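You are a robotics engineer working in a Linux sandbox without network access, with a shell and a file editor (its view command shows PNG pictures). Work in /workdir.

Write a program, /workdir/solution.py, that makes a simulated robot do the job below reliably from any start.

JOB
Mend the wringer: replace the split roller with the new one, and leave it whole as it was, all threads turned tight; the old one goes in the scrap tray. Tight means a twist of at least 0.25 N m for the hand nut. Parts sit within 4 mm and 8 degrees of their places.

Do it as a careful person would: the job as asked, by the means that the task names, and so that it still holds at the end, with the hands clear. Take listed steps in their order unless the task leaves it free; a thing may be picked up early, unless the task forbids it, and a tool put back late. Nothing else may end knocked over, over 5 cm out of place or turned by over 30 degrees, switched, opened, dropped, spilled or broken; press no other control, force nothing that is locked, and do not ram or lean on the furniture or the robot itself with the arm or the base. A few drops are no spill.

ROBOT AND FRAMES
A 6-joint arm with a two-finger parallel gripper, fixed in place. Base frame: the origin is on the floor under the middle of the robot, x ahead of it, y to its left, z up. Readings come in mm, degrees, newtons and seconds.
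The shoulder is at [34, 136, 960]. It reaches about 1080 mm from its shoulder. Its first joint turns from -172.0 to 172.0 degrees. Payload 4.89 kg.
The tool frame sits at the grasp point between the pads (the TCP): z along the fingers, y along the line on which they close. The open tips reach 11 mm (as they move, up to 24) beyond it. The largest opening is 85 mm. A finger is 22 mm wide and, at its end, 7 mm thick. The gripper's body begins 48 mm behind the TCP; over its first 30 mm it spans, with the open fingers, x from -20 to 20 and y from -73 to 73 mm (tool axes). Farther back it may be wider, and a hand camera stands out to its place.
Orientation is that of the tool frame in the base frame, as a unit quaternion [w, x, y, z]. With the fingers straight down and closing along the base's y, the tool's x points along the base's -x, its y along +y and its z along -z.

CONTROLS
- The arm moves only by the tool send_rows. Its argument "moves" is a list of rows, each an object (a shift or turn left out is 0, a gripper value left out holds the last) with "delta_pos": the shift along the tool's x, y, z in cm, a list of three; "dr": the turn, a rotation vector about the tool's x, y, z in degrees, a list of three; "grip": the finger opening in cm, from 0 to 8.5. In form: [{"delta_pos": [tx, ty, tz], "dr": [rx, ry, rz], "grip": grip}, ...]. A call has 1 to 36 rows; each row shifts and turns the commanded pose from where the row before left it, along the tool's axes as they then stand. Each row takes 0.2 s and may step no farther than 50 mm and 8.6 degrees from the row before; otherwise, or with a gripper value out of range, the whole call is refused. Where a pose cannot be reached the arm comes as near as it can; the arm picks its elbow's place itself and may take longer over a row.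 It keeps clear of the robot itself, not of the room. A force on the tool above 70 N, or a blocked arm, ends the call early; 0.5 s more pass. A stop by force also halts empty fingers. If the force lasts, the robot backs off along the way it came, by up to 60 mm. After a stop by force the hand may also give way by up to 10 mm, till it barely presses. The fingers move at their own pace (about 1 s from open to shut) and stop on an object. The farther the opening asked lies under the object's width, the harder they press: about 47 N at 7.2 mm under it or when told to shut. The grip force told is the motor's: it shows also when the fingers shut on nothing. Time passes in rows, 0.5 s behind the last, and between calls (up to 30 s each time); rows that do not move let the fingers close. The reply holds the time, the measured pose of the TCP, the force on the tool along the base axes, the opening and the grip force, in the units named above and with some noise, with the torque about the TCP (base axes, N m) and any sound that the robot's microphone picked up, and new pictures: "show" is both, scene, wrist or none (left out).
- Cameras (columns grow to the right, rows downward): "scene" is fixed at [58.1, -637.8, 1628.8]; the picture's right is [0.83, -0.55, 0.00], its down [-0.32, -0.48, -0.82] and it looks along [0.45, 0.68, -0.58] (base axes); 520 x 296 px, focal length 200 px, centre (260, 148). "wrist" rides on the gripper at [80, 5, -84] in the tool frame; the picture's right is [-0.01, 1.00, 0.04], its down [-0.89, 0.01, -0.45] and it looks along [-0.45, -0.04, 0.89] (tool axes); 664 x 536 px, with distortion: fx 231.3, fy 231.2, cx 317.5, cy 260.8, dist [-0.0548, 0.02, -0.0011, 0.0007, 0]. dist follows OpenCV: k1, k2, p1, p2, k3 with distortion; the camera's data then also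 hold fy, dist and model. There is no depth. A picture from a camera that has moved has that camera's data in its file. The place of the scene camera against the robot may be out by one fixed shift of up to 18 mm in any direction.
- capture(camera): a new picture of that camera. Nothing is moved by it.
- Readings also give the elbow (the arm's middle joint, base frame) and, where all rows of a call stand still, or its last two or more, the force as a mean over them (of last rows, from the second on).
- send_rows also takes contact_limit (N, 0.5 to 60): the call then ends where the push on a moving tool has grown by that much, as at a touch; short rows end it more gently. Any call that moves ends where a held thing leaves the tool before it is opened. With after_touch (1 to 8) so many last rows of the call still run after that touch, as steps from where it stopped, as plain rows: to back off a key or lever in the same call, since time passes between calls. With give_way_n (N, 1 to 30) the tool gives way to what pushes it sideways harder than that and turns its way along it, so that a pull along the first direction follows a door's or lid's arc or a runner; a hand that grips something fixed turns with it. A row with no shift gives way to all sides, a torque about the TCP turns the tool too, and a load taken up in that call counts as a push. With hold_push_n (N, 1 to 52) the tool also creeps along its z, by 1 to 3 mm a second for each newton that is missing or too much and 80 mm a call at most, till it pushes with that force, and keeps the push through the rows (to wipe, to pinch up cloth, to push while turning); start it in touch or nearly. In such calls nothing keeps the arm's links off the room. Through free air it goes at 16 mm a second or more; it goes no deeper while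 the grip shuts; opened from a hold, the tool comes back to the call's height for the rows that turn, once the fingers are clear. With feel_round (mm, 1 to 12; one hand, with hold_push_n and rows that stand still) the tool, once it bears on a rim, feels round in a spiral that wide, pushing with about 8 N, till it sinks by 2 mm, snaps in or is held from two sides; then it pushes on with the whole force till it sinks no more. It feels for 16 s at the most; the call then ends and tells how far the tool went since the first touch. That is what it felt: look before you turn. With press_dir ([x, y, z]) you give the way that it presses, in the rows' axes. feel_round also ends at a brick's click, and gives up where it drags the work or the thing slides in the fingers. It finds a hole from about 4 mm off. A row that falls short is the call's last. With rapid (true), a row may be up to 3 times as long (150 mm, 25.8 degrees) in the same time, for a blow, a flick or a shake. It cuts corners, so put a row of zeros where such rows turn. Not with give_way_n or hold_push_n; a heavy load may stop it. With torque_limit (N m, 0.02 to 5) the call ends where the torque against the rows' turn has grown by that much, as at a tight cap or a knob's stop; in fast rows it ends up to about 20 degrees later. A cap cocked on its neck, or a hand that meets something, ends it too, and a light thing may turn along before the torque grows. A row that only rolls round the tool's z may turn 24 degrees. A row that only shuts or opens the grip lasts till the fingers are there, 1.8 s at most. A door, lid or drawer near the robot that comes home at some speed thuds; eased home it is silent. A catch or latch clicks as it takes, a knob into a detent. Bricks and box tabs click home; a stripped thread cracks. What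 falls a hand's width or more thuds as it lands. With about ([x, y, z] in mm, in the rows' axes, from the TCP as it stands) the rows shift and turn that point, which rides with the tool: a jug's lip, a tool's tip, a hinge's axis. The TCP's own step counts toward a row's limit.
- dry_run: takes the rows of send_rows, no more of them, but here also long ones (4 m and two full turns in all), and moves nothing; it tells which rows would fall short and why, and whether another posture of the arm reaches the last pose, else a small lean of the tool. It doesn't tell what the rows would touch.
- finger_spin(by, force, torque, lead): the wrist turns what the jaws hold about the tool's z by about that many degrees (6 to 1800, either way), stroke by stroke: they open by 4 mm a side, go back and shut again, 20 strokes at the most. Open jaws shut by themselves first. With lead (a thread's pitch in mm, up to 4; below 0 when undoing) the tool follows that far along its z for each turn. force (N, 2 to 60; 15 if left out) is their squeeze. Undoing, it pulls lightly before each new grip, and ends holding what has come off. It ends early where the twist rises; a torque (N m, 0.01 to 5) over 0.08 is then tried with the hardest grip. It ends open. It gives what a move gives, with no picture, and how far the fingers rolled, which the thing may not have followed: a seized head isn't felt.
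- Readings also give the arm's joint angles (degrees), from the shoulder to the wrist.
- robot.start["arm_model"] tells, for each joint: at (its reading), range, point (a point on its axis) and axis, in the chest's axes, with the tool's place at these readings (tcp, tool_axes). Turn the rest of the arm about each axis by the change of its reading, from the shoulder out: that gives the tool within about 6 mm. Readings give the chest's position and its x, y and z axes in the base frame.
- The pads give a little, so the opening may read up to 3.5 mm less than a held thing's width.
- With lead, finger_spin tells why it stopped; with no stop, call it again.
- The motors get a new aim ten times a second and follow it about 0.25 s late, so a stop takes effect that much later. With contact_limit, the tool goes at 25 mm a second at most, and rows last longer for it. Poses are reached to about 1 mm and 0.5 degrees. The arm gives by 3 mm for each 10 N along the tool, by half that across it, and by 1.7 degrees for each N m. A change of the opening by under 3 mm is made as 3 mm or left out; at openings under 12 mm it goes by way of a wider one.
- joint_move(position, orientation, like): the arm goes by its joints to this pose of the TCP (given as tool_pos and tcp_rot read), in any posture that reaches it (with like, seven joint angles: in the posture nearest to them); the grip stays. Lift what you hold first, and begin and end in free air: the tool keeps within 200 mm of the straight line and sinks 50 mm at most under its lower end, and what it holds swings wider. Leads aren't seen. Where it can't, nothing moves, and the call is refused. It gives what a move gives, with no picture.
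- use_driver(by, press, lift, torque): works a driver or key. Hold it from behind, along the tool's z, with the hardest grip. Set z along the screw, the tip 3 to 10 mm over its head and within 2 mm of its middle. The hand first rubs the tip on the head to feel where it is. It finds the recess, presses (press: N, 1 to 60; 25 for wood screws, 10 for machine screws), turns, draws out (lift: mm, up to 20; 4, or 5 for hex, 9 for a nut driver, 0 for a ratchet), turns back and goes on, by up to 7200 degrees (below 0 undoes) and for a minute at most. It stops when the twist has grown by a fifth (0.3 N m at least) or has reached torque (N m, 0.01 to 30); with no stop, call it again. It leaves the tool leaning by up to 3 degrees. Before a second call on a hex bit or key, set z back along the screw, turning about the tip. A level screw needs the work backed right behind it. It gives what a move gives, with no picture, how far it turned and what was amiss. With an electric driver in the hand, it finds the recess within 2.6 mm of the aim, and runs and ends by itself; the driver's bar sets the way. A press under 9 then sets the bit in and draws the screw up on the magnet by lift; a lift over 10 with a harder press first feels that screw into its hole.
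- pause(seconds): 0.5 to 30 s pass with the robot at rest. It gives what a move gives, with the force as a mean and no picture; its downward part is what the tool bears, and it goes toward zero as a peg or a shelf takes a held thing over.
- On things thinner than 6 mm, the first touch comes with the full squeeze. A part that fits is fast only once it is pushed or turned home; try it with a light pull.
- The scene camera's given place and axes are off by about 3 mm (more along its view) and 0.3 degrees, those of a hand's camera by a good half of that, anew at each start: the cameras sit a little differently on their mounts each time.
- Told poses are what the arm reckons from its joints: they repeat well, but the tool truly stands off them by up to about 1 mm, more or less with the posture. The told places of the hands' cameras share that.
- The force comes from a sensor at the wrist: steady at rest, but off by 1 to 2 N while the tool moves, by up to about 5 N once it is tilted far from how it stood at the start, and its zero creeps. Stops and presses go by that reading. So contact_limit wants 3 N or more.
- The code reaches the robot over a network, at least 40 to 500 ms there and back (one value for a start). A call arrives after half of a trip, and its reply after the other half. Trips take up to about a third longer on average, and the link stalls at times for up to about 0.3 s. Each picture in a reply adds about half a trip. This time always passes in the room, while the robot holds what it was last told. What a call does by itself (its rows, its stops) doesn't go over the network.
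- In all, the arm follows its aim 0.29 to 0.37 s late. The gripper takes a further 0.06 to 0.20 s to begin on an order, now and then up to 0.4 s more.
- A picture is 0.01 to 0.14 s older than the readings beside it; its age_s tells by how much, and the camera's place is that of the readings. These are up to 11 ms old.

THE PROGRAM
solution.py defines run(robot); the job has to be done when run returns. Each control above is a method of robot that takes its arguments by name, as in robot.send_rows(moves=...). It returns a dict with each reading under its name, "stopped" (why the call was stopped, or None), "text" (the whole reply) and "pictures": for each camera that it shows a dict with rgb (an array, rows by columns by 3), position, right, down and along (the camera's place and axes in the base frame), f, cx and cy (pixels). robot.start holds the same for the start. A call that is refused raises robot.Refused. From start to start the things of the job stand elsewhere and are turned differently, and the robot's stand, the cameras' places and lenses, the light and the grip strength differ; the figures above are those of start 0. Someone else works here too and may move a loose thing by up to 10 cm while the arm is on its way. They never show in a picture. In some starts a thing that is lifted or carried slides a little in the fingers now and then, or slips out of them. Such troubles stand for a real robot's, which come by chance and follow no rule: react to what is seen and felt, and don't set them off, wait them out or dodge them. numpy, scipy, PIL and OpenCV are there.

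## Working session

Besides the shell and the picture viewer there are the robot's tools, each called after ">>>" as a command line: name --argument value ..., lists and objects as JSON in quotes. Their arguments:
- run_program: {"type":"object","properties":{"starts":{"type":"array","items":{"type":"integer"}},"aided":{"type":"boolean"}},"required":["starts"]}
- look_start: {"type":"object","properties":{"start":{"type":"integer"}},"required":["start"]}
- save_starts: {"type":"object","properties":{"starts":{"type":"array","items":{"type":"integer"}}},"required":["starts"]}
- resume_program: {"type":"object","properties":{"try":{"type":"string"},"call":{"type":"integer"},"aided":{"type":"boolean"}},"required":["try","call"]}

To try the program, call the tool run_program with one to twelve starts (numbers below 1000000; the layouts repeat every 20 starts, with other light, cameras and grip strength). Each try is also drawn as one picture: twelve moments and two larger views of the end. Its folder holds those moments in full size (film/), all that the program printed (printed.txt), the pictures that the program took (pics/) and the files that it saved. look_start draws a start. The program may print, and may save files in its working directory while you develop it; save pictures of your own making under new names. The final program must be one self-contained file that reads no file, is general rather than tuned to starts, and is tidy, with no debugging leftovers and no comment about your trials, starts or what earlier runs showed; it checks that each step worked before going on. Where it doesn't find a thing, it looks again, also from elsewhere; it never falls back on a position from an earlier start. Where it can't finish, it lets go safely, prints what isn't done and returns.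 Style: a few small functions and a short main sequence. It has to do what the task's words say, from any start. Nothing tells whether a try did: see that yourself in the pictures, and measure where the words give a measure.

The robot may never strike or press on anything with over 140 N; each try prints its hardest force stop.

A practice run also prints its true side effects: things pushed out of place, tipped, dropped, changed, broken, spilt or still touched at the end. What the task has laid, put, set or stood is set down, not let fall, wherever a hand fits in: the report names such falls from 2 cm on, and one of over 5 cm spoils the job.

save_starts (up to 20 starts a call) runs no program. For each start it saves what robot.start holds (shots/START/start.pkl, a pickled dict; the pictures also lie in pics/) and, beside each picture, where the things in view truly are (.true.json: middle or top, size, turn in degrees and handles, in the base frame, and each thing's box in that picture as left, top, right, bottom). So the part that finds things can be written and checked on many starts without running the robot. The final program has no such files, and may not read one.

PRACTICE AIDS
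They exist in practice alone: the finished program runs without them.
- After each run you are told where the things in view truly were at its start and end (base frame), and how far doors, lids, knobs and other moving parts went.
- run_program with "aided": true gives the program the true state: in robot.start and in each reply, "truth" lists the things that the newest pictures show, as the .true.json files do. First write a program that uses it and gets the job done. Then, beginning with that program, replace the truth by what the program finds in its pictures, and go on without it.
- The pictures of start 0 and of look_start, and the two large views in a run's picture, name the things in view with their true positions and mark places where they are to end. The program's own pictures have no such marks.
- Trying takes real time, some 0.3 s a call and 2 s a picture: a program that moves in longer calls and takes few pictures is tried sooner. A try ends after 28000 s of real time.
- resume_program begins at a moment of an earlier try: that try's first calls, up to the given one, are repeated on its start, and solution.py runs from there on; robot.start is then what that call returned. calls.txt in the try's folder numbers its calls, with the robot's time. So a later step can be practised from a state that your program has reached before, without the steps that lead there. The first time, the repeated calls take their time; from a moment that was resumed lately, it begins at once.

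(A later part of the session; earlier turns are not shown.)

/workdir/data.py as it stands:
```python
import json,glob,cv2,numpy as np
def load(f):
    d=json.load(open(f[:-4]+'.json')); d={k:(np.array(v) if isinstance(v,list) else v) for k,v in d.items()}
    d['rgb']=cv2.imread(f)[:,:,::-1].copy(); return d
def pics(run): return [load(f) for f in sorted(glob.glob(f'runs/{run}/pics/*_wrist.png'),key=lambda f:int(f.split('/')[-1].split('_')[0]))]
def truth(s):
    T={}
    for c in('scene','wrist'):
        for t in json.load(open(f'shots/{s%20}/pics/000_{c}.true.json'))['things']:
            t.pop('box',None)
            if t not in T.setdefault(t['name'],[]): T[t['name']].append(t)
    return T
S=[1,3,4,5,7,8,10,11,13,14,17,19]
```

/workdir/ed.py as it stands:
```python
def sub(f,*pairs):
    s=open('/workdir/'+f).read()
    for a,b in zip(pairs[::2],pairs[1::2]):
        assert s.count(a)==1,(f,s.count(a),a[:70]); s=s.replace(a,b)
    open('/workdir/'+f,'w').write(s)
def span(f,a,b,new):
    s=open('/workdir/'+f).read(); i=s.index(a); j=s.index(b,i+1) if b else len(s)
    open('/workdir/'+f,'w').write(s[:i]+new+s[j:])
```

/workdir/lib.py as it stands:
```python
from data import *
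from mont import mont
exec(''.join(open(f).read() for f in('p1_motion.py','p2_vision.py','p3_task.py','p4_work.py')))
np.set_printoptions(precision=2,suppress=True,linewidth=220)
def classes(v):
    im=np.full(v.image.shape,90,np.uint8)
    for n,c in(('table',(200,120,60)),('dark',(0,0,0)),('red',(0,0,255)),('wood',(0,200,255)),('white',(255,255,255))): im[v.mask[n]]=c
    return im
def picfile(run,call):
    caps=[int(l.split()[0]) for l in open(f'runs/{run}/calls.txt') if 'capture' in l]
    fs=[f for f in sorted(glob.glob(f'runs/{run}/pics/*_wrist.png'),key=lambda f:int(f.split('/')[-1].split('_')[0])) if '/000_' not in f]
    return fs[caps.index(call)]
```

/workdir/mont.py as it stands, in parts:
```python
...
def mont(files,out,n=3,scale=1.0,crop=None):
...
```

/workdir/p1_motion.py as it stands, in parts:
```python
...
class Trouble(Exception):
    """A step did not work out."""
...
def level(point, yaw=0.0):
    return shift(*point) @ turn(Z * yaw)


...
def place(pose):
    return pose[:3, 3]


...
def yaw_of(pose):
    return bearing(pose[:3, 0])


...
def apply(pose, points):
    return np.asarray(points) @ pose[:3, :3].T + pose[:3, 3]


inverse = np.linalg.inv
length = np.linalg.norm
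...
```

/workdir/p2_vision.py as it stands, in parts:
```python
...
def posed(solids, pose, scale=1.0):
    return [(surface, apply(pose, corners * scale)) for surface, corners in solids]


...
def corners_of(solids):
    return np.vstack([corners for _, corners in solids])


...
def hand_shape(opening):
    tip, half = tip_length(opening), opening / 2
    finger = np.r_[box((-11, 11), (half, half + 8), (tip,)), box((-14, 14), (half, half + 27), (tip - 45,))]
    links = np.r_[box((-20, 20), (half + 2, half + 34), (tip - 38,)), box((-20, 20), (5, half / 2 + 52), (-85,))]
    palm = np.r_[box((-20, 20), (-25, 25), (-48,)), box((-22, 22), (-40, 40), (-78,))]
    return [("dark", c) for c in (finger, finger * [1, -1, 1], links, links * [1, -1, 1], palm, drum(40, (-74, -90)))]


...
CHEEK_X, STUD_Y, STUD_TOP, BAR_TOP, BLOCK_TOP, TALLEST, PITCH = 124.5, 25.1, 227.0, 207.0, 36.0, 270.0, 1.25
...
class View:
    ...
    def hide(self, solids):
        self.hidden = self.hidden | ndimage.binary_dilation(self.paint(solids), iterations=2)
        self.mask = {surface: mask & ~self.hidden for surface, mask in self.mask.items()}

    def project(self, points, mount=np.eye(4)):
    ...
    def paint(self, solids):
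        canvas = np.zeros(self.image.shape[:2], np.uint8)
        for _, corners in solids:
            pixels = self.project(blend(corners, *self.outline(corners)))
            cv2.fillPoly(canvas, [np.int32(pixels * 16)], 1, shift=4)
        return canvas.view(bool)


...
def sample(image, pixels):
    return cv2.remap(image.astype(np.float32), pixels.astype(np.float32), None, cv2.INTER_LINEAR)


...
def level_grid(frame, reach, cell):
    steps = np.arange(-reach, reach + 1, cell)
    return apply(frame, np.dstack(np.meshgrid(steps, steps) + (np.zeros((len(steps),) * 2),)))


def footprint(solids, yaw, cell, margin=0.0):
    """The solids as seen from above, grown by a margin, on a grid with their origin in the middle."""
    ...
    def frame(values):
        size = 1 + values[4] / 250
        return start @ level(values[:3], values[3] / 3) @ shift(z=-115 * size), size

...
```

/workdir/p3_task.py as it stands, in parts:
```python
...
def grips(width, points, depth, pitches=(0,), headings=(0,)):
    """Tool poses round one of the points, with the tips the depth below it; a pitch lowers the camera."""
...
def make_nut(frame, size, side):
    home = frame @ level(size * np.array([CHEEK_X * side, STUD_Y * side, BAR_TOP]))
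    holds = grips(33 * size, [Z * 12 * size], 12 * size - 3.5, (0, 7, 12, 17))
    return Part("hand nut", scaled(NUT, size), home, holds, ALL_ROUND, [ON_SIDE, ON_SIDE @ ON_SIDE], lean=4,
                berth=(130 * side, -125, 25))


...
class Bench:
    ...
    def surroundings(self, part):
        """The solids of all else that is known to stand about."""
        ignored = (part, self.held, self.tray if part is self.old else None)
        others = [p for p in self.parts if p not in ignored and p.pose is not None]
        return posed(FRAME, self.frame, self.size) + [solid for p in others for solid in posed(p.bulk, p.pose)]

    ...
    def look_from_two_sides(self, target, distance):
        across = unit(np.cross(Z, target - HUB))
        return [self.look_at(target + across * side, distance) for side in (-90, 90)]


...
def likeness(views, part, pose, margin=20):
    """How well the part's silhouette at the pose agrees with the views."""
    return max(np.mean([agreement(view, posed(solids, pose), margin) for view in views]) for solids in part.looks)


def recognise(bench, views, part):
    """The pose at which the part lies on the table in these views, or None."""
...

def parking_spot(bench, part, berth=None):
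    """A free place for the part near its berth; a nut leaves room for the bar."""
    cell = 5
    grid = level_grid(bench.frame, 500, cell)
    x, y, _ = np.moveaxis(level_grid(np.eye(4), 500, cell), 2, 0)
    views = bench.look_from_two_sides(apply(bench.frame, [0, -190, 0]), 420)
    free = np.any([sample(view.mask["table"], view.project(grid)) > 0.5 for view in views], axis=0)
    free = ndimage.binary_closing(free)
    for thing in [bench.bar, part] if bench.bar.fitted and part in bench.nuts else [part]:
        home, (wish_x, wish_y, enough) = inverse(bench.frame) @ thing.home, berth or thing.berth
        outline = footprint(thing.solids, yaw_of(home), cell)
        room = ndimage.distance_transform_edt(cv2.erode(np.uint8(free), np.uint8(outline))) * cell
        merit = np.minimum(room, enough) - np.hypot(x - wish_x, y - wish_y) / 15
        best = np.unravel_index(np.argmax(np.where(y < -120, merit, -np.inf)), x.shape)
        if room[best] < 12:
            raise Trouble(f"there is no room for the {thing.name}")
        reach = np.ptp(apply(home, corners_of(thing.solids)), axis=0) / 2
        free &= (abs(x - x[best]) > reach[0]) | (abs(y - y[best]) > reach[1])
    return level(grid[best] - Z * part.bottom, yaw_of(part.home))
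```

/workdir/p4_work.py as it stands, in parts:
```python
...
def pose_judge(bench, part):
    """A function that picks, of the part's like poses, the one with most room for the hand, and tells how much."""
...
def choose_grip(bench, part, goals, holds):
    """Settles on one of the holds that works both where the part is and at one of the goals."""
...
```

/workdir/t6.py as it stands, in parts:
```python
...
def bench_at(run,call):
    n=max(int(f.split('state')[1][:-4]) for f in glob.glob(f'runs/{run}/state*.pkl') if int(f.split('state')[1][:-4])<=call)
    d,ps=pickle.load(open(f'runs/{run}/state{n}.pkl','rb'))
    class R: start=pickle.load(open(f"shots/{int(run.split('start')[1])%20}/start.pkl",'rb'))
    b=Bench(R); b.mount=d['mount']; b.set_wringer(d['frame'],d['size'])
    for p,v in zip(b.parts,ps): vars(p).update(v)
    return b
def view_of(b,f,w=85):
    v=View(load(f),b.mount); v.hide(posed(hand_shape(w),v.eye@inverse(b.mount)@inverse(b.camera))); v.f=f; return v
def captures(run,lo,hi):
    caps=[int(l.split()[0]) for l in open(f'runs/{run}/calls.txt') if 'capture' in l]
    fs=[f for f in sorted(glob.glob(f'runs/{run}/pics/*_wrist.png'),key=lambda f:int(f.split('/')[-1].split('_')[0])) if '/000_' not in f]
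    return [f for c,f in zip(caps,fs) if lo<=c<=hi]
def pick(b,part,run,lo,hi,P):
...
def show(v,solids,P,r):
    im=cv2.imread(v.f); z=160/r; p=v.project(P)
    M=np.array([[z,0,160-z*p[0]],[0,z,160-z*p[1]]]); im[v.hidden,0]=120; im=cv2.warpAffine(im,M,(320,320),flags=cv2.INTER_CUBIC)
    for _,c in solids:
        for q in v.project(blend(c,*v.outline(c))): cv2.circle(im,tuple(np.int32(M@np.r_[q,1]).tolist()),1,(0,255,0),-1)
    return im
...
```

View /workdir/m.png

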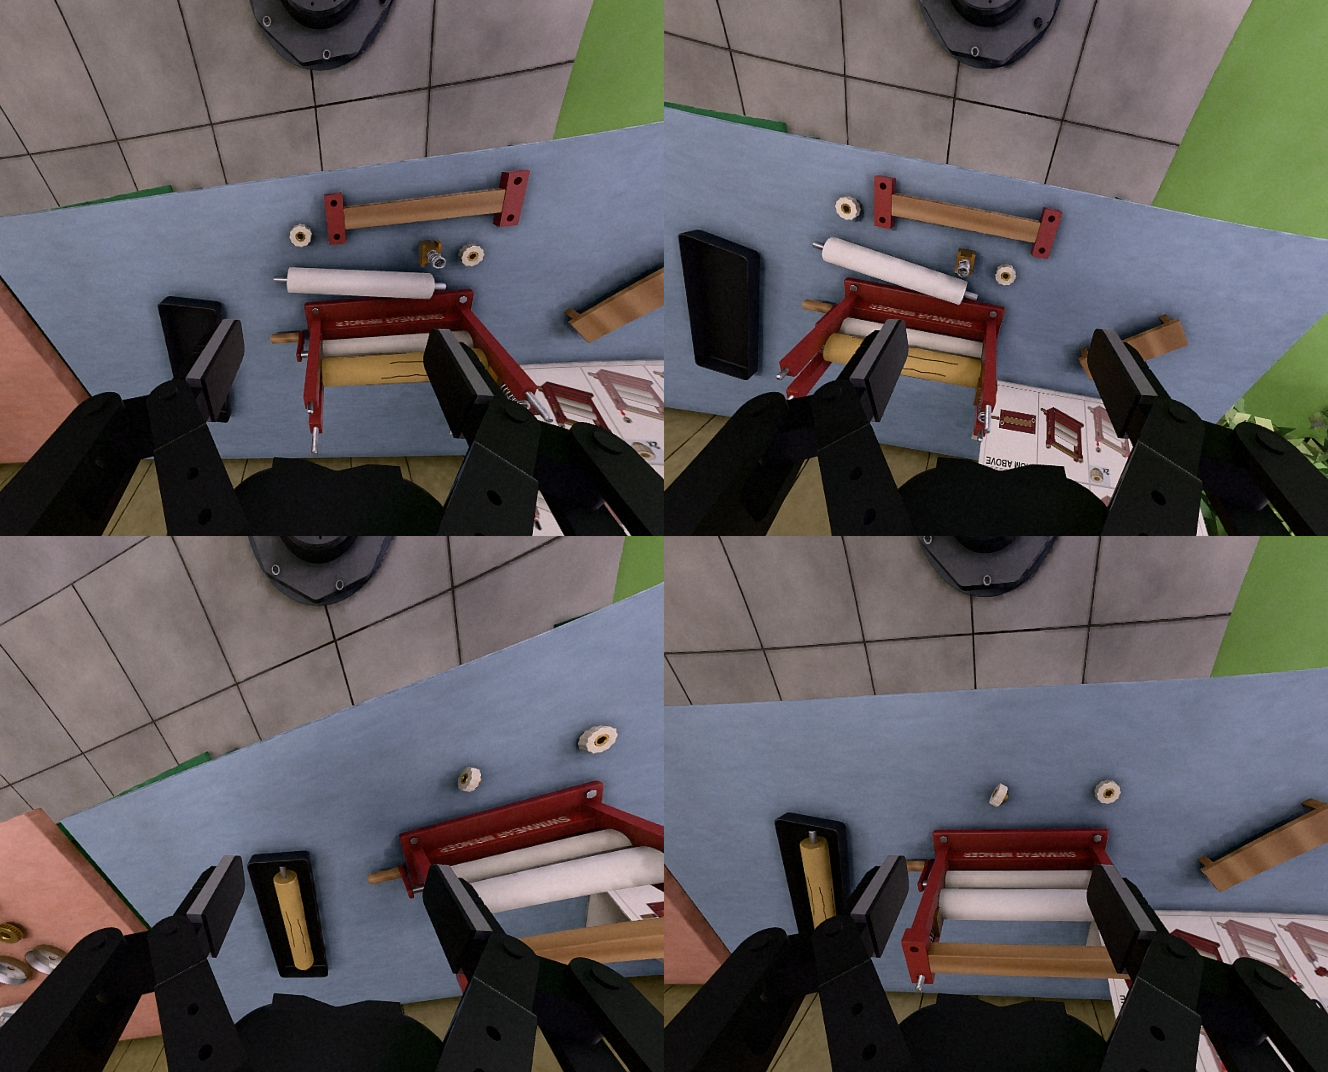

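```bash
cd /workdir && show() { awk -v a=$2 -v b=$3 '$1>=a && $1<=b' runs/$1/log.txt | grep -v -e agreement -e "> find " -e "TROUBLE put_in" -e "> put_in" -e "> free" | sed 's/  */ /g; s/ 0\. / 0 /g; s/-0\. /0 /g' | cut -c1-140; }; echo "show() { awk -v a=\$2 -v b=\$3 '\$1>=a && \$1<=b' runs/\$1/log.txt | grep -v -e agreement -e '> find ' -e 'TROUBLE put_in' -e '> put_in' -e '> free' | sed 's/  */ /g; s/ 0\. / 0 /g; s/-0\. /0 /g' | cut -c1-140; }" > sh.rc; grep -H DROP runs/022_start{0,1,5,12}/log.txt | cut -c1-110; show 022_start0 185 275 | head -60; echo; show 022_start1 108 175 | head -50
```

```text
runs/022_start0/log.txt: 190  462    DROP ('bearing block', 3, 'up', 40) [  44.58 -137.42  111.41]
runs/022_start1/log.txt: 109  263    DROP ('bearing block', 1, 'down', 40) [  45.   -132.    134.38]
runs/022_start5/log.txt: 134  297    DROP ('bearing block', 2, 'down', 0) [ -45.   -120.9    96.29]
runs/022_start12/log.txt: 226  566    DROP ('bearing block', 4, 'up', 10) [ -45.37 -123.95   80.84]
 185 453 recognised#14 bearing block 1 of 1 [1.83 0.9 ] [646. 158. 777.] [0. 0 1.] bearing block err [ -0.6 -0.1 -22.1] yaw -0.4
 185 453 coverage 1.00
 185 453 grip [ -6.9 0 46.8 -9.4 0 179.8] tool z [ 0.1 0.02 -0.99] [ 2. -7. 470.] room 10
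 187 458 feel (8,) False [0 0.1 -0.4] [0.7 0.2 0.2] w 43.5
 190 462 feel (25,) False [-0.5 0.1 -0.6] [ 0.6 0.3 -1.7] w 27.3
 190 462 > lower_in bearing block
 190 462 DROP ('bearing block', 3, 'up', 40) [ 44.58 -137.42 111.41]
 194 467 TROUBLE lower_in a move was stopped (practice drop)
 196 470 grip [ -2.1 0 12. 0 -10. 0 ] tool z [-0.03 0.17 -0.98] [ 4. 84. 651.] room 11
 198 483 feel (8,) False [-0.1 -0.2 0 ] [ 0.2 0.4 -0.1] w 58.3
 200 487 feel (12, 1) False [ 1. -5. 0.1] [ 1.5 -10.7 0.3] w 40.9
 206 498 recognised#15 bearing block 2 of 36 [1.64 0.83] [641. 158. 776.] [0. 0 1.] bearing block err [ -0.2 1.2 -22.8] yaw 1.3
 206 498 grip [ -6.9 0 46.8 -9.4 0 179.8] tool z [ 0.1 0.02 -0.99] [ 2. -8. 464.] room 10
 208 506 recognised#16 bearing block 3 of 36 [1.69 0.86] [641. 158. 776.] [0. 0 1.] bearing block err [ -0.1 1. -22.7] yaw 1.1
 208 506 coverage 0.00
 208 506 > put_spring_on bearing block
 212 519 recognised#17 spring 2 of 46 [1.33 0.6 ] [627. 163. 786.] [-0.59 0.81 0 ] bearing block err [-14.1 6.4 -12.8] yaw -10.5
 216 530 spot [-240. -200. 0.]
 216 530 grip [-16.8 0 15.9 0 -90. 0 ] tool z [ 0 0. -1.] [ 4. 58. 477.] room 0
 219 545 feel (8,) False [ 0.1 0.1 -2. ] [ 0.1 -0.1 0.1] w 44.4
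 220 545 recognised#18 spring 3 of 68 [1.36 0.6 ] [622. 163. 786.] [-0.32 0.95 0 ] pressure spring err [ 6.5 -15.3 -0.2] yaw 0.7
 220 545 grip [-17.1 0 15.9 0 -90. 0 ] tool z [ 0 0. -1.] [ 4. 76. 477.] room -3
 223 572 feel (8,) False [-0.1 0 -3. ] [-0.1 -0.1 3.1] w 34.5
 225 574 grip 0 16.5 [-1.1 -1.2 5.3] tq before -0.01
 226 576 feel (25,) False [-0.3 0 -3.2] [ 0.6 0.2 -0.7] w 16.5
 226 576 > set_down spring
 228 583 held#19 [ 4.1 0 -1.2 0 -0.7 0 ] q0.52 pressure spring err [14.7 12.8 -5.4] yaw -2.3
 228 583 held#20 [-0.5 0.1 -4.5 0 0. 0 ] q0.62 pressure spring err [17.1 14.9 -8.8] yaw -15.0
 228 583 held#21 [-1.7 -0.1 -5. 0 -0.1 0 ] q0.27 pressure spring err [10. 8.7 0.4] yaw -14.9
 228 583 held#22 [ 7. 0.1 6. 0 -1.3 0 ] q0.50 pressure spring err [16.8 14.5 -8.3] yaw -1.2
 228 583 held#23 [ 1.4 0 2.3 0 0 0 ] q0.19 pressure spring err [12.1 10.4 5.2] yaw -19.1
 230 587 feel (8,) False [-0.2 0.3 -0.6] [ 0.3 -0.1 0.2] w 16.5
 231 590 feel (4, 1.5) True [-0.3 0.4 6.3] [ 0 -0.1 0.4] w 16.5
 237 600 recognised#24 spring 2 of 48 [1.39 0.6 ] [540. 438. 786.] [-0.71 -0.71 0 ] pressure spring err [11.3 11.7 0.8] yaw 2.7
 237 600 grip [-19.5 0 26.3 0 -62. 0 ] tool z [ 0.33 0.33 -0.88] [ 26. -17. 403.] room 5
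 240 620 feel (8,) False [0 -0.8 1.5] [ 0.6 0.3 -0.6] w 44.4
 241 620 recognised#25 spring 3 of 72 [1.36 0.59] [542. 438. 785.] [-0.73 -0.68 0 ] pressure spring err [12.7 12.4 0.3] yaw 1.6
 241 620 grip [-20. 0 26.6 0 -62. 0 ] tool z [ 0.34 0.32 -0.88] [ 27. -14. 404.] room 6
 244 648 feel (8,) False [ 0.8 0.7 -0.5] [ 0.3 0 -0.3] w 34.5
 246 650 grip 0 16.5 [ 0.1 0.3 -0.1] tq before -0.01
 247 652 feel (25,) False [ 0.6 0.5 -1.4] [ 0.5 0 -1.5] w 16.5
 247 652 > set_down spring
 249 659 held#26 [ 2.2 0 -1.6 0 -1.5 0 ] q0.64 pressure spring err [ -0.8 -2.5 -20. ] yaw -22.9
 249 659 held#27 [-1.8 -0.1 -3. 0 -0.7 0 ] q0.76 pressure spring err [ -2. -5.3 -25.2] yaw -22.9
 249 659 held#28 [-5.9 -0.1 -5.5 0 -1. 0 ] q0.52 pressure spring err [ 0.5 0.7 -15.1] yaw -22.9
 249 659 held#29 [ 9.2 0.1 3.5 0 -1.6 0 ] q0.75 pressure spring err [ -1.6 -4.6 -23.8] yaw -22.9
 249 659 held#30 [ 3.5 -0.1 1.9 0 0.2 0 ] q0.54 pressure spring err [ 1.4 2.8 -12.7] yaw -22.9
 251 663 feel (8,) False [ 0.3 0.6 -0.9] [-0.6 -2.3 2.5] w 16.5
 252 665 feel (4, 1.5) True [ 0.3 0.7 15.5] [-2.2 -4.3 9.9] w 16.5
 258 676 recognised#31 spring 2 of 48 [1.21 0.49] [532. 429. 777.] [0. 0 1.] pressure spring err [ -0.1 0.1 -16. ] yaw -1.2
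 258 676 grip [ 0 0. 37.3 0 0 0. ] tool z [0 0 -1.] [ 30. 1. 532.] room 9
 260 687 recognised#32 spring 3 of 72 [1.44 0.71] [532. 429. 777.] [0. 0 1.] pressure spring err [ -0.5 0 -16.4] yaw -19.8
 260 687 grip [ 0 0. 37.3 0 0 0. ] tool z [0 0 -1.] [ 30. -10. 532.] room 9
 262 708 feel (8,) False [ 0.4 -0.3 0 ] [ 0.2 -0.6 -0.2] w 34.5
 265 712 feel (25,) False [ 0.3 0 -0.2] [ 0 -0.4 -0.9] w 18.0
 265 712 > lower_in spring
 267 718 held#33 [-2.8 0 -4.4 0 2.3 0 ] q0.67 pressure spring err [ 2.5 1.5 -20.5] yaw 40.4
 269 722 feel (12, 2.5) False [-0.3 -0.1 -0.4] [-0.2 -0.3 0.2] w 18.0
 270 726 feel (6, 1.5) False [ 0.6 0.6 -0.4] [ 0.1 -0.2 0.2] w 18.0
 270 726 TROUBLE lower_in the spring did not go into its place

 109 263 feel (25,) False [0 0.6 0 ] [-0.4 0.5 -1.5] w 23.7
 109 263 > set_down bearing block
 109 263 DROP ('bearing block', 1, 'down', 40) [ 45. -132. 134.38]
 112 269 TEXT heard: thud, thud, thud, thud
 113 271 TROUBLE set_down a move was stopped (practice drop)
 113 271 TROUBLE take_off a move was stopped (practice drop)
 115 273 > take_off bearing block
 119 278 recognised#4 bearing block 2 of 36 [1.72 0.84] [ 562. -517. 711.] [-0.84 -0.54 -0.01] bearing block err [15.8 10.9 0.5] yaw -2.6
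 119 278 > take_off bearing block
 123 287 spot [ -70. -130. 0.]
 123 287 grip [-7. 0 44.3 0 -6. 0 ] tool z [-0.09 0.06 -0.99] [-42. -7. 779.] room 9
 125 293 feel (8,) False [ 0.2 0.1 -0.7] [-0.8 0.4 -0.1] w 40.0
 127 300 feel (25,) False [ 0.4 0.4 -0.2] [-1. 0.9 -2. ] w 23.7
 127 300 > set_down bearing block
 129 304 held#5 [-0.5 0.8 -0.8 0.1 -0.4 0.2] q0.72 bearing block err [ 0.1 -1.1 -22.8] yaw -0.1
 131 307 feel (8,) False [0.6 0.2 0.2] [-0.5 0.3 -1.3] w 23.7
 132 310 feel (4, 1.5) True [ 0.3 0.6 10.6] [-0.6 0.6 0.3] w 23.7
 134 313 > scrap split roller
 138 321 recognised#6 scrap tray 2 of 1 [1.86 0.92] [ 546. -894. 698.] [0. 0 1.] scrap tray err [ 4.1 -4.8 -13.3] yaw -0.1
 138 321 grip [-25.5 0 15. 0 -20. 0 ] tool z [ 0.2 0.28 -0.94] [-57. 67. 761.] room 6
 140 332 feel (8,) False [-0.3 0.2 0.4] [ 0.1 0 -0.7] w 52.8
 142 340 feel (25,) False [-0.3 -0.2 0.1] [-0.5 0.5 -6.2] w 36.4
 146 346 recognised#7 scrap tray 2 of 1 [1.78 0.86] [ 542. -889. 699.] [0. 0 1.] scrap tray err [ 0.4 -0.5 -12.3] yaw -0.0
 146 346 > set_down split roller
 148 355 held#8 [-0.9 0.7 0.5 0 -0.1 0.1] q0.98 split roller err [ 0.6 1.9 -0.3] yaw 0.1
 150 358 feel (8,) False [ 0.3 0 0.6] [-0.5 -0.3 -4.4] w 36.4
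 151 361 feel (4, 1.5) True [ 0.4 0.2 13.2] [-1.7 1.1 -2.1] w 36.4
 157 374 recognised#9 split roller 2 of 1 [1.91 0.98] [ 527. -896. 719.] [0. 0 1.] split roller err [ 0.1 0.5 -0.4] yaw 0.3
 161 380 recognised#10 scrap tray 2 of 1 [1.87 0.94] [ 544. -892. 700.] [0. 0 1.] scrap tray err [ 1.4 -2. -11.4] yaw -0.1
 165 387 recognised#11 new roller 2 of 1 [1.88 0.94] [ 789. -407. 713.] [0. 0 1.] new roller err [ 0.8 -0.2 -2.6] yaw -0.1
 165 387 grip [-22.5 0 14.2 0 -10. 0 ] tool z [-0.07 -0.26 -0.96] [ -33. -159. 694.] room 7
 167 397 recognised#12 new roller 1 of 1 [1.93 0.97] [ 789. -407. 714.] [0. 0 1.] new roller err [ 0.7 0.4 -2. ] yaw -0.2
 167 397 grip [-22.5 0 14.2 0 -10. 0 ] tool z [-0.07 -0.26 -0.96] [ -33. -159. 694.] room 8
 169 404 feel (8,) False [ 0.4 -0.5 0.4] [-0.6 0.1 0.7] w 52.4
 172 409 feel (25,) False [ 0.2 -0.6 -0.3] [-0.7 0 -4.5] w 35.6
 172 409 > lower_in new roller
 174 414 held#13 [-0.5 0.7 -1.3 0 3.1 0.3] q0.97 new roller err [ 0.8 -0.8 -1.5] yaw 0.1
```

```bash
cd /workdir && . ./sh.rc; show 022_start1 186 270 | grep -v -e "feel (12, 1)" | head -48; echo; show 022_start5 225 324 | grep -e recognised -e TROUBLE -e "grip \[" | head -16;  show 022_start12 226 400 | grep -e recognised  | head -14; python3 - <<'E'
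from t6 import *
b=bench_at('022_start12',300); P=np.array([537,-252,780.]); 
ims=[]
for f in captures('022_start12',290,350):
    v=view_of(b,f); v.hide(b.surroundings(b.blocks[1])); p=v.project(P)
    if 30<p[0]<630 and 30<p[1]<400: ims.append(show(v,[],P,40))
ims=ims[:5]
b=bench_at('022_start5',300); P=np.array([443,8,712.])
for f in captures('022_start5',270,324)[-4:]:
    v=view_of(b,f); ims.append(show(v,[],P,60))
ims.append(cv2.resize(cv2.imread('runs/022_start4/f309_24.jpg')[200:420,200:420],(320,320)))
mont(ims,'m.png',5,0.8)
E
```

```text
 190 460 recognised#14 bearing block 2 of 36 [1.81 0.93] [ 562. -517. 710.] [-0.85 -0.53 0 ] bearing block err [15.9 10.5 0.1] yaw -2.0
 194 469 spot [-240. -165. 0.]
 194 469 grip [-13.4 -2.8 19.5 74.7 -60.6 -60.3] tool z [ 0 0. -1.] [-58. 0 604.] room 5
 197 481 feel (8,) False [-0.2 0 1.6] [-0.4 0.4 0.5] w 64.8
 198 481 recognised#15 bearing block 3 of 36 [1.81 0.93] [ 562. -518. 707.] [-0.84 -0.54 0.03] bearing block err [16. 9.9 -2.6] yaw -0.4
 198 481 grip [ 0.7 14. 20. 3.2 124. 127.4] tool z [ 0 0. -1.] [-58. -1. 605.] room 6
 200 491 feel (8,) False [-0.7 0.1 0.9] [-0.2 0 0.2] w 56.0
 202 494 grip 0 38.8 [-0.3 0.1 0.1] tq before 0.0
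 203 496 feel (25,) False [-0.7 0.4 0.6] [-0.6 0.4 -1.5] w 38.8
 203 496 > set_down bearing block
 205 501 held#16 [-0.1 -1.1 1. 0.2 -0.1 -0.5] q0.85 bearing block err [17. -6.7 -2.6] yaw -40.0
 207 505 feel (8,) False [-0.5 0 0.3] [-0.2 0.2 -0.9] w 38.8
 208 508 feel (4, 1.5) True [-0.3 -0.5 10.7] [-0.3 0.5 0.5] w 38.8
 214 517 recognised#17 bearing block 2 of 36 [1.68 0.79] [ 725. -272. 710.] [-0.93 0.35 -0.07] bearing block err [17.6 -6.8 0.3] yaw 1.7
 214 517 grip [ -0.5 16.6 27. -50.4 -52. -77.5] tool z [ 0.44 -0.16 -0.88] [-36. -14. 476.] room 5
 217 534 feel (8,) False [-0.3 0.6 1.4] [-0.3 -0.5 0.4] w 58.0
 218 534 recognised#18 bearing block 3 of 36 [1.77 0.86] [ 725. -273. 708.] [-0.93 0.36 -0.02] bearing block err [17.9 -7.8 -2. ] yaw 0.7
 218 534 grip [ -0.1 16.9 28.1 -49. -49.2 -79.7] tool z [ 0.44 -0.17 -0.88] [-36. -13. 477.] room 7
 220 546 feel (8,) False [-0.7 -0.1 1.5] [ 0.4 -0.7 0.7] w 48.0
 222 548 grip 0 31.2 [ 0.2 -1. 1.1] tq before 0.02
 223 550 feel (25,) False [-0.7 0 1.4] [ 0.1 -0.6 -0.4] w 31.2
 223 550 > set_down bearing block
 224 552 STOP stopped in row 6: the held thing left the tool; the commanded pose is now the measured one 0.0
 224 552 TROUBLE set_down a move was stopped (stopped in row 6: the held thing left the tool; the commanded pose is now the measured one)
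 226 554 grip [-20. 0 12.6 0 0 0. ] tool z [ 0 0 -1.] [-51. 74. 745.] room 10
 228 565 feel (8,) False [-0.3 0.1 0.1] [-1.1 0.2 0.5] w 52.8
 236 580 recognised#19 bearing block 2 of 36 [1.72 0.83] [ 632. -264. 708.] [0.91 0.41 0.05] bearing block err [-18. -8.1 -1.8] yaw 1.4
 240 590 spot [-320. -165. 0.]
 240 590 grip [ 0.1 13.7 20.2 -67.5 -67.1 -70.8] tool z [ 0 0 -1.] [-35. 120. 529.] room 11
 242 595 recognised#20 bearing block 3 of 36 [1.71 0.84] [ 631. -263. 708.] [ 0.92 0.39 -0.03] bearing block err [-18.6 -6.7 -2.4] yaw -0.2
 242 595 grip [ -0.1 14.8 19.2 -70. -70.7 -68.2] tool z [ 0 0 -1.] [-35. 122. 528.] room 11
 244 606 feel (8,) False [-0.1 -0.6 0.4] [-0.7 0.1 0.4] w 48.0
 246 608 grip 0 31.2 [-0.6 0 0.4] tq before 0.0
 247 610 feel (25,) False [-0.3 -0.5 -0.1] [-0.6 0.4 -1.2] w 31.2
 247 610 > set_down bearing block
 249 617 held#21 [ 0.2 -1.8 -1.5 -0.4 0.1 0 ] q0.83 bearing block err [20.6 -6.2 -3.6] yaw 44.9
 251 621 feel (8,) False [ 0.1 -0.2 -0.3] [-0.6 0.5 -0.7] w 31.2
 252 624 feel (4, 1.5) True [ 0.2 -0.3 9.3] [-0.7 0.4 0.6] w 31.2
 258 632 recognised#22 bearing block 2 of 36 [1.71 0.83] [ 770. -204. 711.] [-0.96 0.26 -0.11] bearing block err [18.6 -5.4 1. ] yaw 0.9
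 258 632 grip [ -0.2 16.9 26.4 -52.6 -53.2 -77.7] tool z [ 0.45 -0.12 -0.88] [-29. -12. 497.] room 4
 261 648 feel (8,) False [-0.6 0.3 1.2] [ 0.5 -0.3 0.9] w 58.4
 262 648 recognised#23 bearing block 3 of 36 [1.81 0.89] [ 770. -205. 708.] [-0.96 0.27 -0.02] bearing block err [19.1 -6.2 -1.9] yaw 0.3
 262 648 grip [ 0 16.8 28.1 -49.1 -49.2 -79.8] tool z [ 0.45 -0.13 -0.88] [-29. -12. 498.] room 7
 264 659 feel (8,) False [ 0.4 -0.3 0.9] [ 0.1 -0.6 1. ] w 47.2
 266 661 grip 0 31.2 [ 0 -0.6 1.2] tq before 0.04
 267 663 feel (25,) False [ 0.2 -0.4 0.6] [ 0 -0.6 -0.8] w 31.2
 267 663 > set_down bearing block
 268 665 STOP stopped in row 6: the held thing left the tool; the commanded pose is now the measured one 0.0

 231 550 recognised#21 bearing block 2 of 36 [1.65 0.93] [476. 1. 705.] [0. 0 1.] bearing block err [ 0.2 -0.3 -19.7] yaw -1.8
 231 550 grip [-6.9 0 45.4 0 -6. 0 ] tool z [-0.1 0.02 -0.99] [-18. -7. 331.] room 10
 233 558 recognised#22 bearing block 3 of 36 [1.56 0.82] [475. 1. 704.] [0. 0 1.] bearing block err [ -0.5 0.2 -21.2] yaw 0.5
 237 570 recognised#23 spring 2 of 16 [1.28 0.52] [457. 6. 712.] [-0.83 0.55 0 ] pressure spring err [11.5 -4.2 0.4] yaw 5.8
 241 578 grip [-17.4 0 14.8 0 -90. 0 ] tool z [ 0 0. -1.] [-18. 15. 261.] room -3
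 245 590 recognised#24 spring 3 of 34 [1.31 0.54] [457. 5. 712.] [-0.83 0.56 0 ] pressure spring err [11.6 -4.8 0.4] yaw -38.1
 245 590 grip [-17.4 0 14.8 0 -90. 0 ] tool z [ 0 0. -1.] [-18. 16. 261.] room -3
 254 622 recognised#25 spring 2 of 30 [1.22 0.52] [456. 6. 712.] [-0.87 0.5 0 ] pressure spring err [10.7 -3.9 0.3] yaw 17.7
 258 632 grip [-17.4 0 14.8 0 -90. 0 ] tool z [ 0 0. -1.] [-18. 12. 259.] room -8
 262 644 recognised#26 spring 3 of 60 [1.36 0.61] [454. 0 712.] [-0.72 0.7 0 ] pressure spring err [ 8.9 -10.1 0.4] yaw 2.4
 262 644 grip [-17.4 0 14.8 0 -90. 0 ] tool z [ 0 0. -1.] [-19. 25. 260.] room -8
 271 679 recognised#27 spring 2 of 46 [1.5 0.77] [445. 2. 712.] [-0.5 0.87 0 ] pressure spring err [ 2.3 -6. 0.4] yaw -0.3
 275 690 TROUBLE choose_grip the hand can't get at the spring
 281 697 recognised#28 spring 2 of 44 [1.44 0.71] [453. -2. 712.] [-0.72 0.7 0 ] pressure spring err [ 9.9 -9.7 0.4] yaw 27.7
 285 707 grip [-17.3 0 14.8 0 -90. 0 ] tool z [ 0 0. -1.] [-19. 25. 258.] room -8
 289 719 recognised#29 spring 3 of 62 [1.28 0.59] [450. -3. 712.] [-0.58 0.81 0 ] pressure spring err [ 7.1 -11.5 0.3] yaw -0.8
 242 603 recognised#25 bearing block 2 of 36 [1.57 0.73] [ 546. -257. 789.] [-0.83 0.56 -0.03] bearing block err [ 18.4 -12.2 -1. ] yaw 5.2
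 248 618 recognised#26 bearing block 3 of 36 [1.59 0.76] [ 546. -257. 789.] [-0.83 0.55 -0.05] bearing block err [ 17.8 -12. -1. ] yaw 10.4
 264 654 recognised#28 bearing block 2 of 36 [1.67 0.81] [ 661. -100. 792.] [-0.99 0.12 -0.11] bearing block err [22.1 -1.6 2. ] yaw 39.3
 268 672 recognised#29 bearing block 3 of 36 [1.69 0.79] [ 661. -102. 788.] [-0.99 0.15 -0.02] bearing block err [22.4 -3.6 -1.8] yaw 8.3
 284 714 recognised#31 bearing block 2 of 36 [1.69 0.87] [643. -98. 769.] [0. 0 1.] bearing block err [ 1.3 -0.8 -24.6] yaw 0.3
 286 724 recognised#32 bearing block 3 of 36 [1.75 0.89] [643. -98. 771.] [0. 0 1.] bearing block err [ 1. -0.5 -22.9] yaw 0.2
 290 738 recognised#33 spring 2 of 48 [1.25 0.62] [ 530. -241. 780.] [ 0.82 -0.57 0 ] pressure spring err [-7.3 10.7 -0.2] yaw -1.8
 294 753 recognised#34 spring 2 of 48 [1.08 0.47] None
 298 765 recognised#35 spring 2 of 48 [1.38 0.64] [ 528. -242. 779.] [ 0.82 -0.58 0 ] pressure spring err [-8.9 10.4 -0.5] yaw 8.2
 302 779 recognised#36 spring 2 of 48 [1.07 0.44] None
 306 791 recognised#37 spring 2 of 48 [1.02 0.43] None
 310 804 recognised#38 spring 2 of 0 [] None
 314 814 recognised#39 spring 2 of 10 [0.91 0.44] None
 318 826 recognised#40 spring 2 of 10 [0.97 0.59] None
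```

View /workdir/m.png

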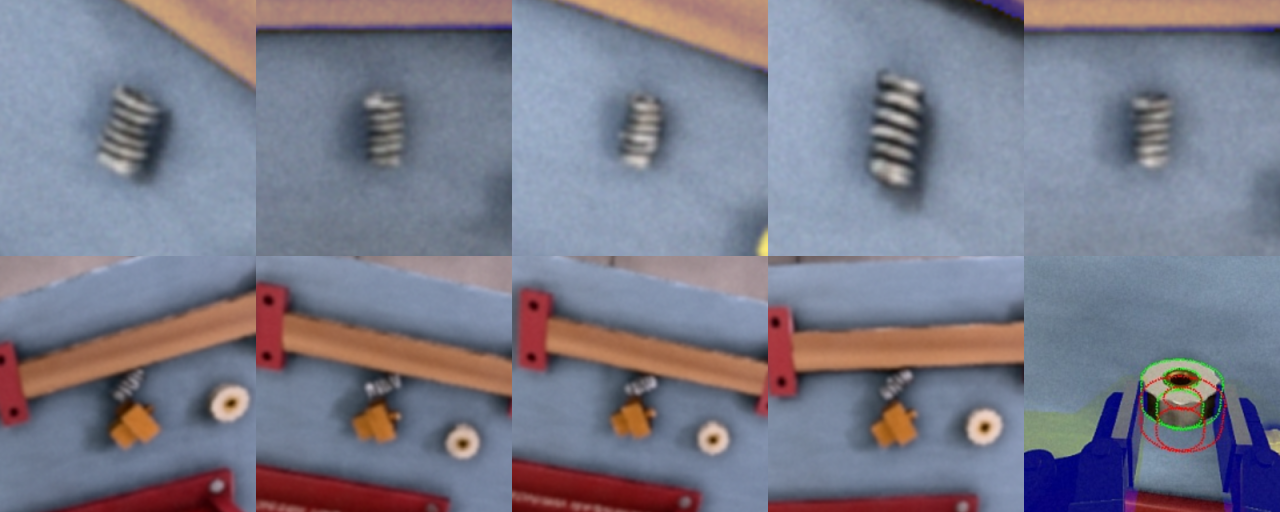

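```bash
cd /workdir && python3 - <<'E'
from ed import *
sub('p3_task.py',"home = frame @ level(size * np.array([CHEEK_X * side, STUD_Y * side, BAR_TOP]))","home = frame @ level(size * np.array([CHEEK_X * side, STUD_Y * side, BAR_TOP]), 90)")
span('p3_task.py',"def parking_spot(",None,'''def parking_spot(bench, part, berth=None):
    """A place near the part's berth that is free for it and the fingers; a nut leaves room for the bar."""
    cell = 5
    grid = level_grid(bench.frame, 500, cell)
    x, y, _ = np.moveaxis(level_grid(np.eye(4), 500, cell), 2, 0)
    views = bench.look_from_two_sides(apply(bench.frame, [0, -190, 0]), 420)
    free = np.any([sample(view.mask["table"], view.project(grid)) > 0.5 for view in views], axis=0)
    free = ndimage.binary_closing(free)
    for thing in [bench.bar, part] if bench.bar.fitted and part in bench.nuts else [part]:
        home, (wish_x, wish_y, enough) = inverse(bench.frame) @ thing.home, berth or thing.berth
        outline = footprint(thing.solids + posed(hand_shape(35)[:2], thing.grips[0]), yaw_of(home), cell)
        room = ndimage.distance_transform_edt(cv2.erode(np.uint8(free), np.uint8(outline))) * cell
        merit = np.minimum(room, enough) - np.hypot(x - wish_x, y - wish_y) / 15
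        best = np.unravel_index(np.argmax(np.where((y < -120) & (room > 12), merit, -np.inf)), x.shape)
        if room[best] <= 12:
            raise Trouble(f"there is no room for the {thing.name}")
        reach = np.ptp(apply(home, corners_of(thing.solids)), axis=0) / 2
        free &= (abs(x - x[best]) > reach[0]) | (abs(y - y[best]) > reach[1])
    return level(grid[best] - Z * part.bottom, yaw_of(part.home))
''')
E
cat > t9.py <<'E'
# offline parking on the first pictures of a run, parts painted out one by one
from t6 import *
import lib
out=[]
for run in sorted(d.split('/')[1] for r in sys.argv[1:] for d in glob.glob(f'runs/{r}*')):
    n=min(int(f.split('state')[1][:-4]) for f in glob.glob(f'runs/{run}/state*.pkl'))
    b=bench_at(run,n); vs=[view_of(b,f) for f in captures(run,n+1,n+4)]; b.look_from_two_sides=lambda *a:vs
    row=[]
    for p in b.nuts+[b.bar]+b.blocks:
        try:
            g=parking_spot(b,p); p.pose,p.fitted=g,False
        except Trouble as e: row.append(str(e)); continue
        for v in vs: v.mask['table']=v.mask['table']&~v.paint(posed(p.bulk,g))
    for p in b.blocks+[b.bar]+b.nuts:
        try: choose_grip(b,p,[p.home],p.grips)
        except Trouble: pass
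        row.append('%s r%d'%(place(inverse(b.frame)@p.pose)[:2].round().astype(int),p.room))
        S=posed(p.solids,p.pose); p.pose=p.home; out.append((run,vs[0],S))
    print(run,' '.join(row))
ims={}
for run,v,S in out:
    im=ims.setdefault(run,cv2.imread(v.f)); im[v.paint(S)]=(0,255,255)
mont([im[40:330,100:600] for im in ims.values()],'m.png',4,0.7)
E
python3 t9.py 021 018_start5 018_start8 018_start12 018_start14 018_start15 018_start17 018_start18 018_start19
```

```text
018_start12 [  45 -130] r9 [ -45 -130] r9 [   0 -215] r11 [ 170 -125] r7 [-170 -125] r9
018_start14 [  40 -130] r8 [ -35 -125] r8 [  10 -190] r11 [ 155 -125] r6 [-155 -150] r8
018_start15 [  45 -130] r8 [ -45 -125] r3 [  50 -205] r11 [ 235 -125] r7 [-225 -175] r10
018_start17 [-170 -175] r9 [-170 -230] r9 [  30 -195] r11 [ 200 -195] r7 [-140 -125] r9
018_start18 [  45 -130] r6 [ -45 -130] r3 [   0 -200] r11 [ 190 -125] r7 [-190 -125] r10
018_start19 [  30 -125] r9 [ -50 -130] r9 [  -5 -190] r11 [ 160 -125] r7 [-170 -125] r9
018_start5 [  40 -125] r9 [ -40 -125] r9 [   0 -185] r11 [ 165 -125] r7 [-165 -125] r9
018_start8 [  45 -130] r9 [ -45 -130] r-3 [  20 -215] r11 [ 195 -125] r7 [-225 -175] r9
021_start100 [  40 -130] r10 [ -45 -130] r10 [   0 -195] r11 [ 175 -125] r7 [-175 -125] r9
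021_start101 [ 190 -170] r8 [ -35 -125] r9 [   0 -170] r11 [ 160 -125] r6 [-165 -165] r9
021_start102 [  45 -130] r10 [ -45 -130] r8 [   0 -220] r11 [ 175 -125] r7 [-175 -125] r9
021_start103 [  75 -125] r9 [-155 -210] r9 [ 115 -195] r11 [ 280 -140] r6 [-185 -155] r9
021_start104 [ 120 -190] r10 [-150 -130] r10 [-150 -195] r10 [ 210 -125] r7 [  35 -205] r9
021_start106 [  40 -130] r9 [ -45 -130] r9 [   0 -195] r11 [ 165 -125] r7 [-280 -125] r9
021_start107 [  45 -130] r9 [ -45 -130] r6 [   0 -220] r11 [ 180 -125] r7 [-180 -145] r10
021_start109 [  45 -130] r9 [ -45 -130] r10 [   0 -195] r11 [ 175 -125] r7 [-275 -125] r9
021_start110 [  45 -130] r4 [ -45 -130] r1 [   0 -215] r11 [ 195 -125] r7 [-195 -125] r10
021_start111 [  45 -125] r9 [ -30 -125] r9 [  10 -180] r11 [ 175 -125] r6 [-215 -150] r9
021_start113 [  45 -130] r7 [ -45 -130] r3 [   0 -220] r11 [ 185 -125] r7 [-185 -125] r10
021_start116 [  35 -125] r9 [ -40 -130] r9 [   0 -190] r11 [ 160 -125] r6 [-160 -125] r9
```

View /workdir/m.png

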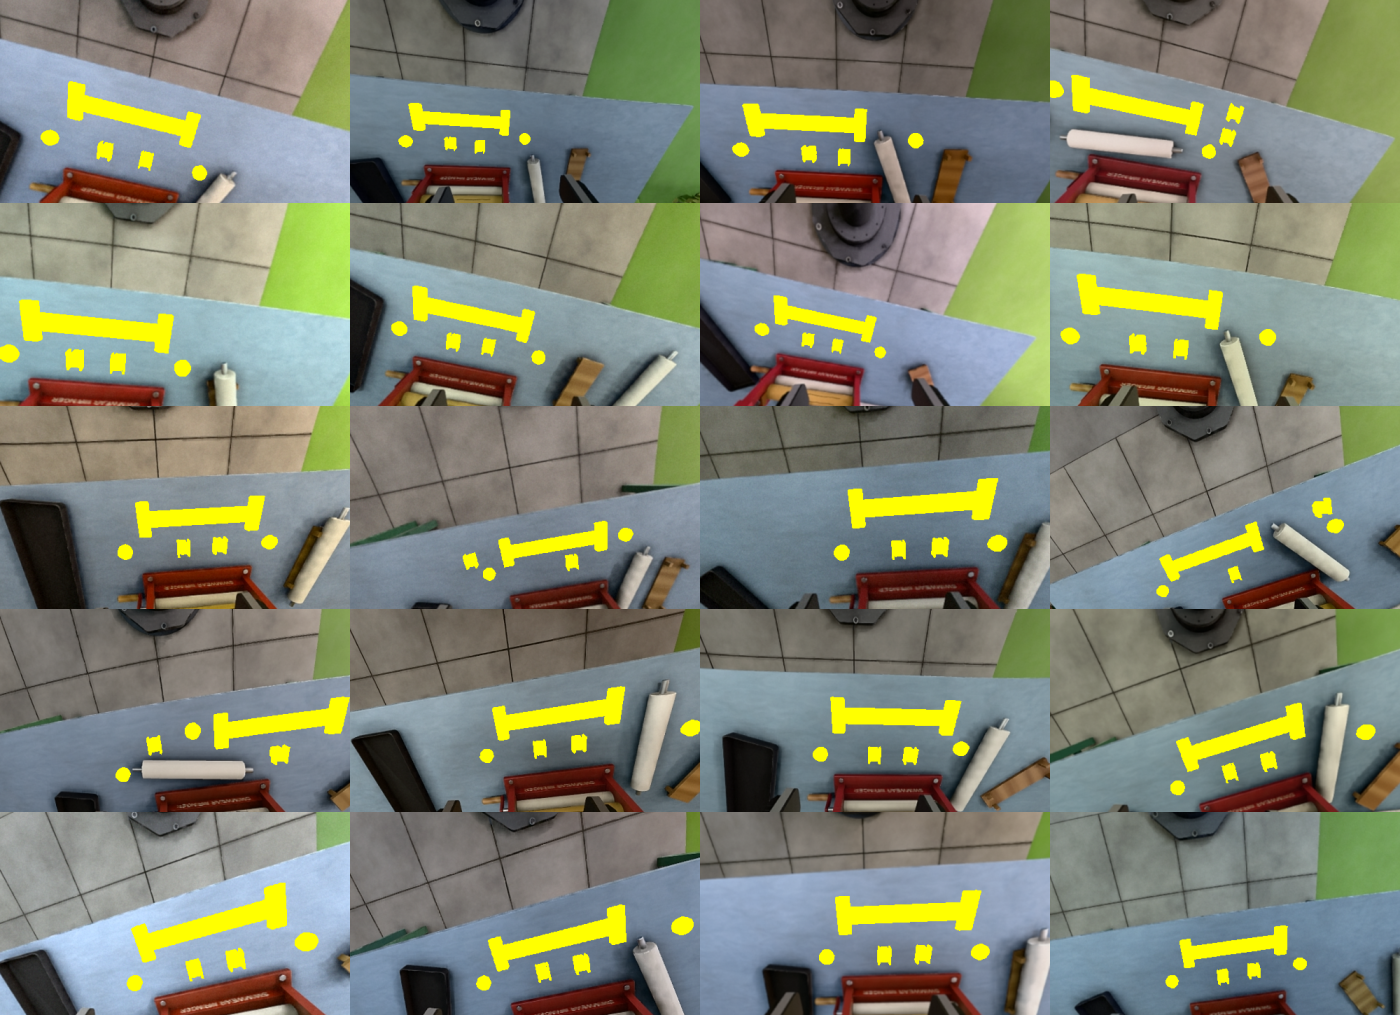

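```bash
cd /workdir && python3 - <<'E'
from t6 import *
for run in ('018_start8','021_start110','021_start113','018_start15'):
    b=bench_at(run,160); p=b.blocks[1]; b.old.pose=None
    for v in (-130,-140,-150,-160):
        p.pose=b.frame@level([-45,v,0],-90); b.bar.pose=None
        choose_grip(b,p,[p.home],p.grips); j=pose_judge(b,p)
        print(run,round(b.size,2),v,'here %.0f there %.0f'%(j([p.pose])[0],j([p.home])[0]),(inverse(b.frame)@p.pose@p.grip)[:3,[0,2]].T.ravel())
E
cat > t10.py <<'E'
# spring cases
from t6 import *
import lib
_fp=lib.fit_pose
def fp(views,solids,*a):
    r=_fp(views,solids,*a); l=likeness(views,part,r[0]); seen.append((round(float(r[1]+l),2),round(float(r[1]),2),int(length(apply(r[0],part.middle)-P)),round(float(r[0][2,2]))))
    return r
lib.fit_pose=fp
ims=[]
for run,call,k,P in (('022_start12',290,1,[537,-252,780]),('022_start12',294,1,[537,-252,780]),('022_start12',306,1,[537,-252,780]),('022_start12',314,1,[537,-252,780]),('022_start0',237,0,[529,426,786]),('022_start0',258,0,[532,429,793]),('022_start0',212,0,[618,176,786]),('022_start5',237,1,[446,10,712]),('019_start1',0,0,[695,-449,705])):
    P=np.array(P,float); b=bench_at(run,call or 290); part=b.blocks[k].spring; part.fell=True; seen=[]
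    b.blocks[k].pose={('022_start0',212):level([641,158,777],10),('022_start5',237):level([475,1,704],-7)}.get((run,call))
    vs=[view_of(b,f) for f in captures(run,0,call)[-2:]] if call else pick(b,part,run,290,330,P)
    pose=recognise(b,vs,part); seen.sort(reverse=True)
    print(run,call,'right',[s for s in seen if s[2]<8][:1],'other way',[s for s in seen if s[2]<8 and s[3]!=seen[0][3]][:1],'wrong',[s for s in seen if s[2]>=20][:1])
    for v in vs:
        im=show(v,[] if pose is None else posed(part.solids,pose),P,25); p=v.project(P); z=160/25
        m=cv2.warpAffine(np.uint8(v.mask['steel'])*255,np.array([[z,0,160-z*p[0]],[0,z,160-z*p[1]]]),(320,320),flags=cv2.INTER_NEAREST)
        im[cv2.Canny(m,50,100)>0]=(0,0,255); ims.append(im)
mont(ims,'m.png',6,0.65)
E
python3 t10.py
```

```text
018_start8 0.99 -130 here 12 there -3 [-0.   -0.99 -0.1  -0.    0.1  -0.99]
018_start8 0.99 -140 here 12 there -3 [-0.   -0.99 -0.1  -0.    0.1  -0.99]
018_start8 0.99 -150 here 12 there -3 [-0.   -0.99 -0.1  -0.    0.1  -0.99]
018_start8 0.99 -160 here 12 there -3 [-0.   -0.99 -0.1  -0.    0.1  -0.99]
021_start110 1.13 -130 here 12 there 1 [-0. -1.  0. -0. -0. -1.]
021_start110 1.13 -140 here 12 there 1 [-0. -1.  0. -0. -0. -1.]
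021_start110 1.13 -150 here 12 there 1 [-0. -1.  0. -0. -0. -1.]
021_start110 1.13 -160 here 12 there 1 [-0. -1.  0. -0. -0. -1.]
021_start113 1.08 -130 here 12 there 4 [ 0. -1.  0. -0.  0. -1.]
021_start113 1.08 -140 here 12 there 4 [ 0. -1.  0. -0.  0. -1.]
021_start113 1.08 -150 here 12 there 4 [ 0. -1.  0. -0.  0. -1.]
021_start113 1.08 -160 here 12 there 4 [ 0. -1.  0. -0.  0. -1.]
018_start15 1.06 -130 here 12 there 4 [ 0. -1.  0. -0. -0. -1.]
018_start15 1.06 -140 here 12 there 4 [ 0. -1.  0. -0. -0. -1.]
018_start15 1.06 -150 here 12 there 4 [ 0. -1.  0. -0. -0. -1.]
018_start15 1.06 -160 here 12 there 4 [ 0. -1.  0. -0. -0. -1.]
022_start12 290 right [(1.25, 0.62, 5, 0)] other way [] wrong []
022_start12 294 right [(1.08, 0.47, 3, 0)] other way [(0.99, 0.45, 7, 1)] wrong []
022_start12 306 right [(1.02, 0.43, 6, 1)] other way [(0.97, 0.43, 5, 0)] wrong []
022_start12 314 right [] other way [] wrong [(0.91, 0.44, 457, 0)]
022_start0 237 right [(1.39, 0.6, 0, 0)] other way [(1.17, 0.59, 6, 1)] wrong []
022_start0 258 right [(1.21, 0.49, 0, 1)] other way [(1.06, 0.51, 7, 0)] wrong []
022_start0 212 right [(1.34, 0.61, 1, 0)] other way [(1.19, 0.6, 7, 1)] wrong []
022_start5 237 right [(1.32, 0.6, 5, 0)] other way [] wrong []
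019_start1 0 right [(1.01, 0.33, 4, 0)] other way [(0.85, 0.28, 5, 1)] wrong []
```

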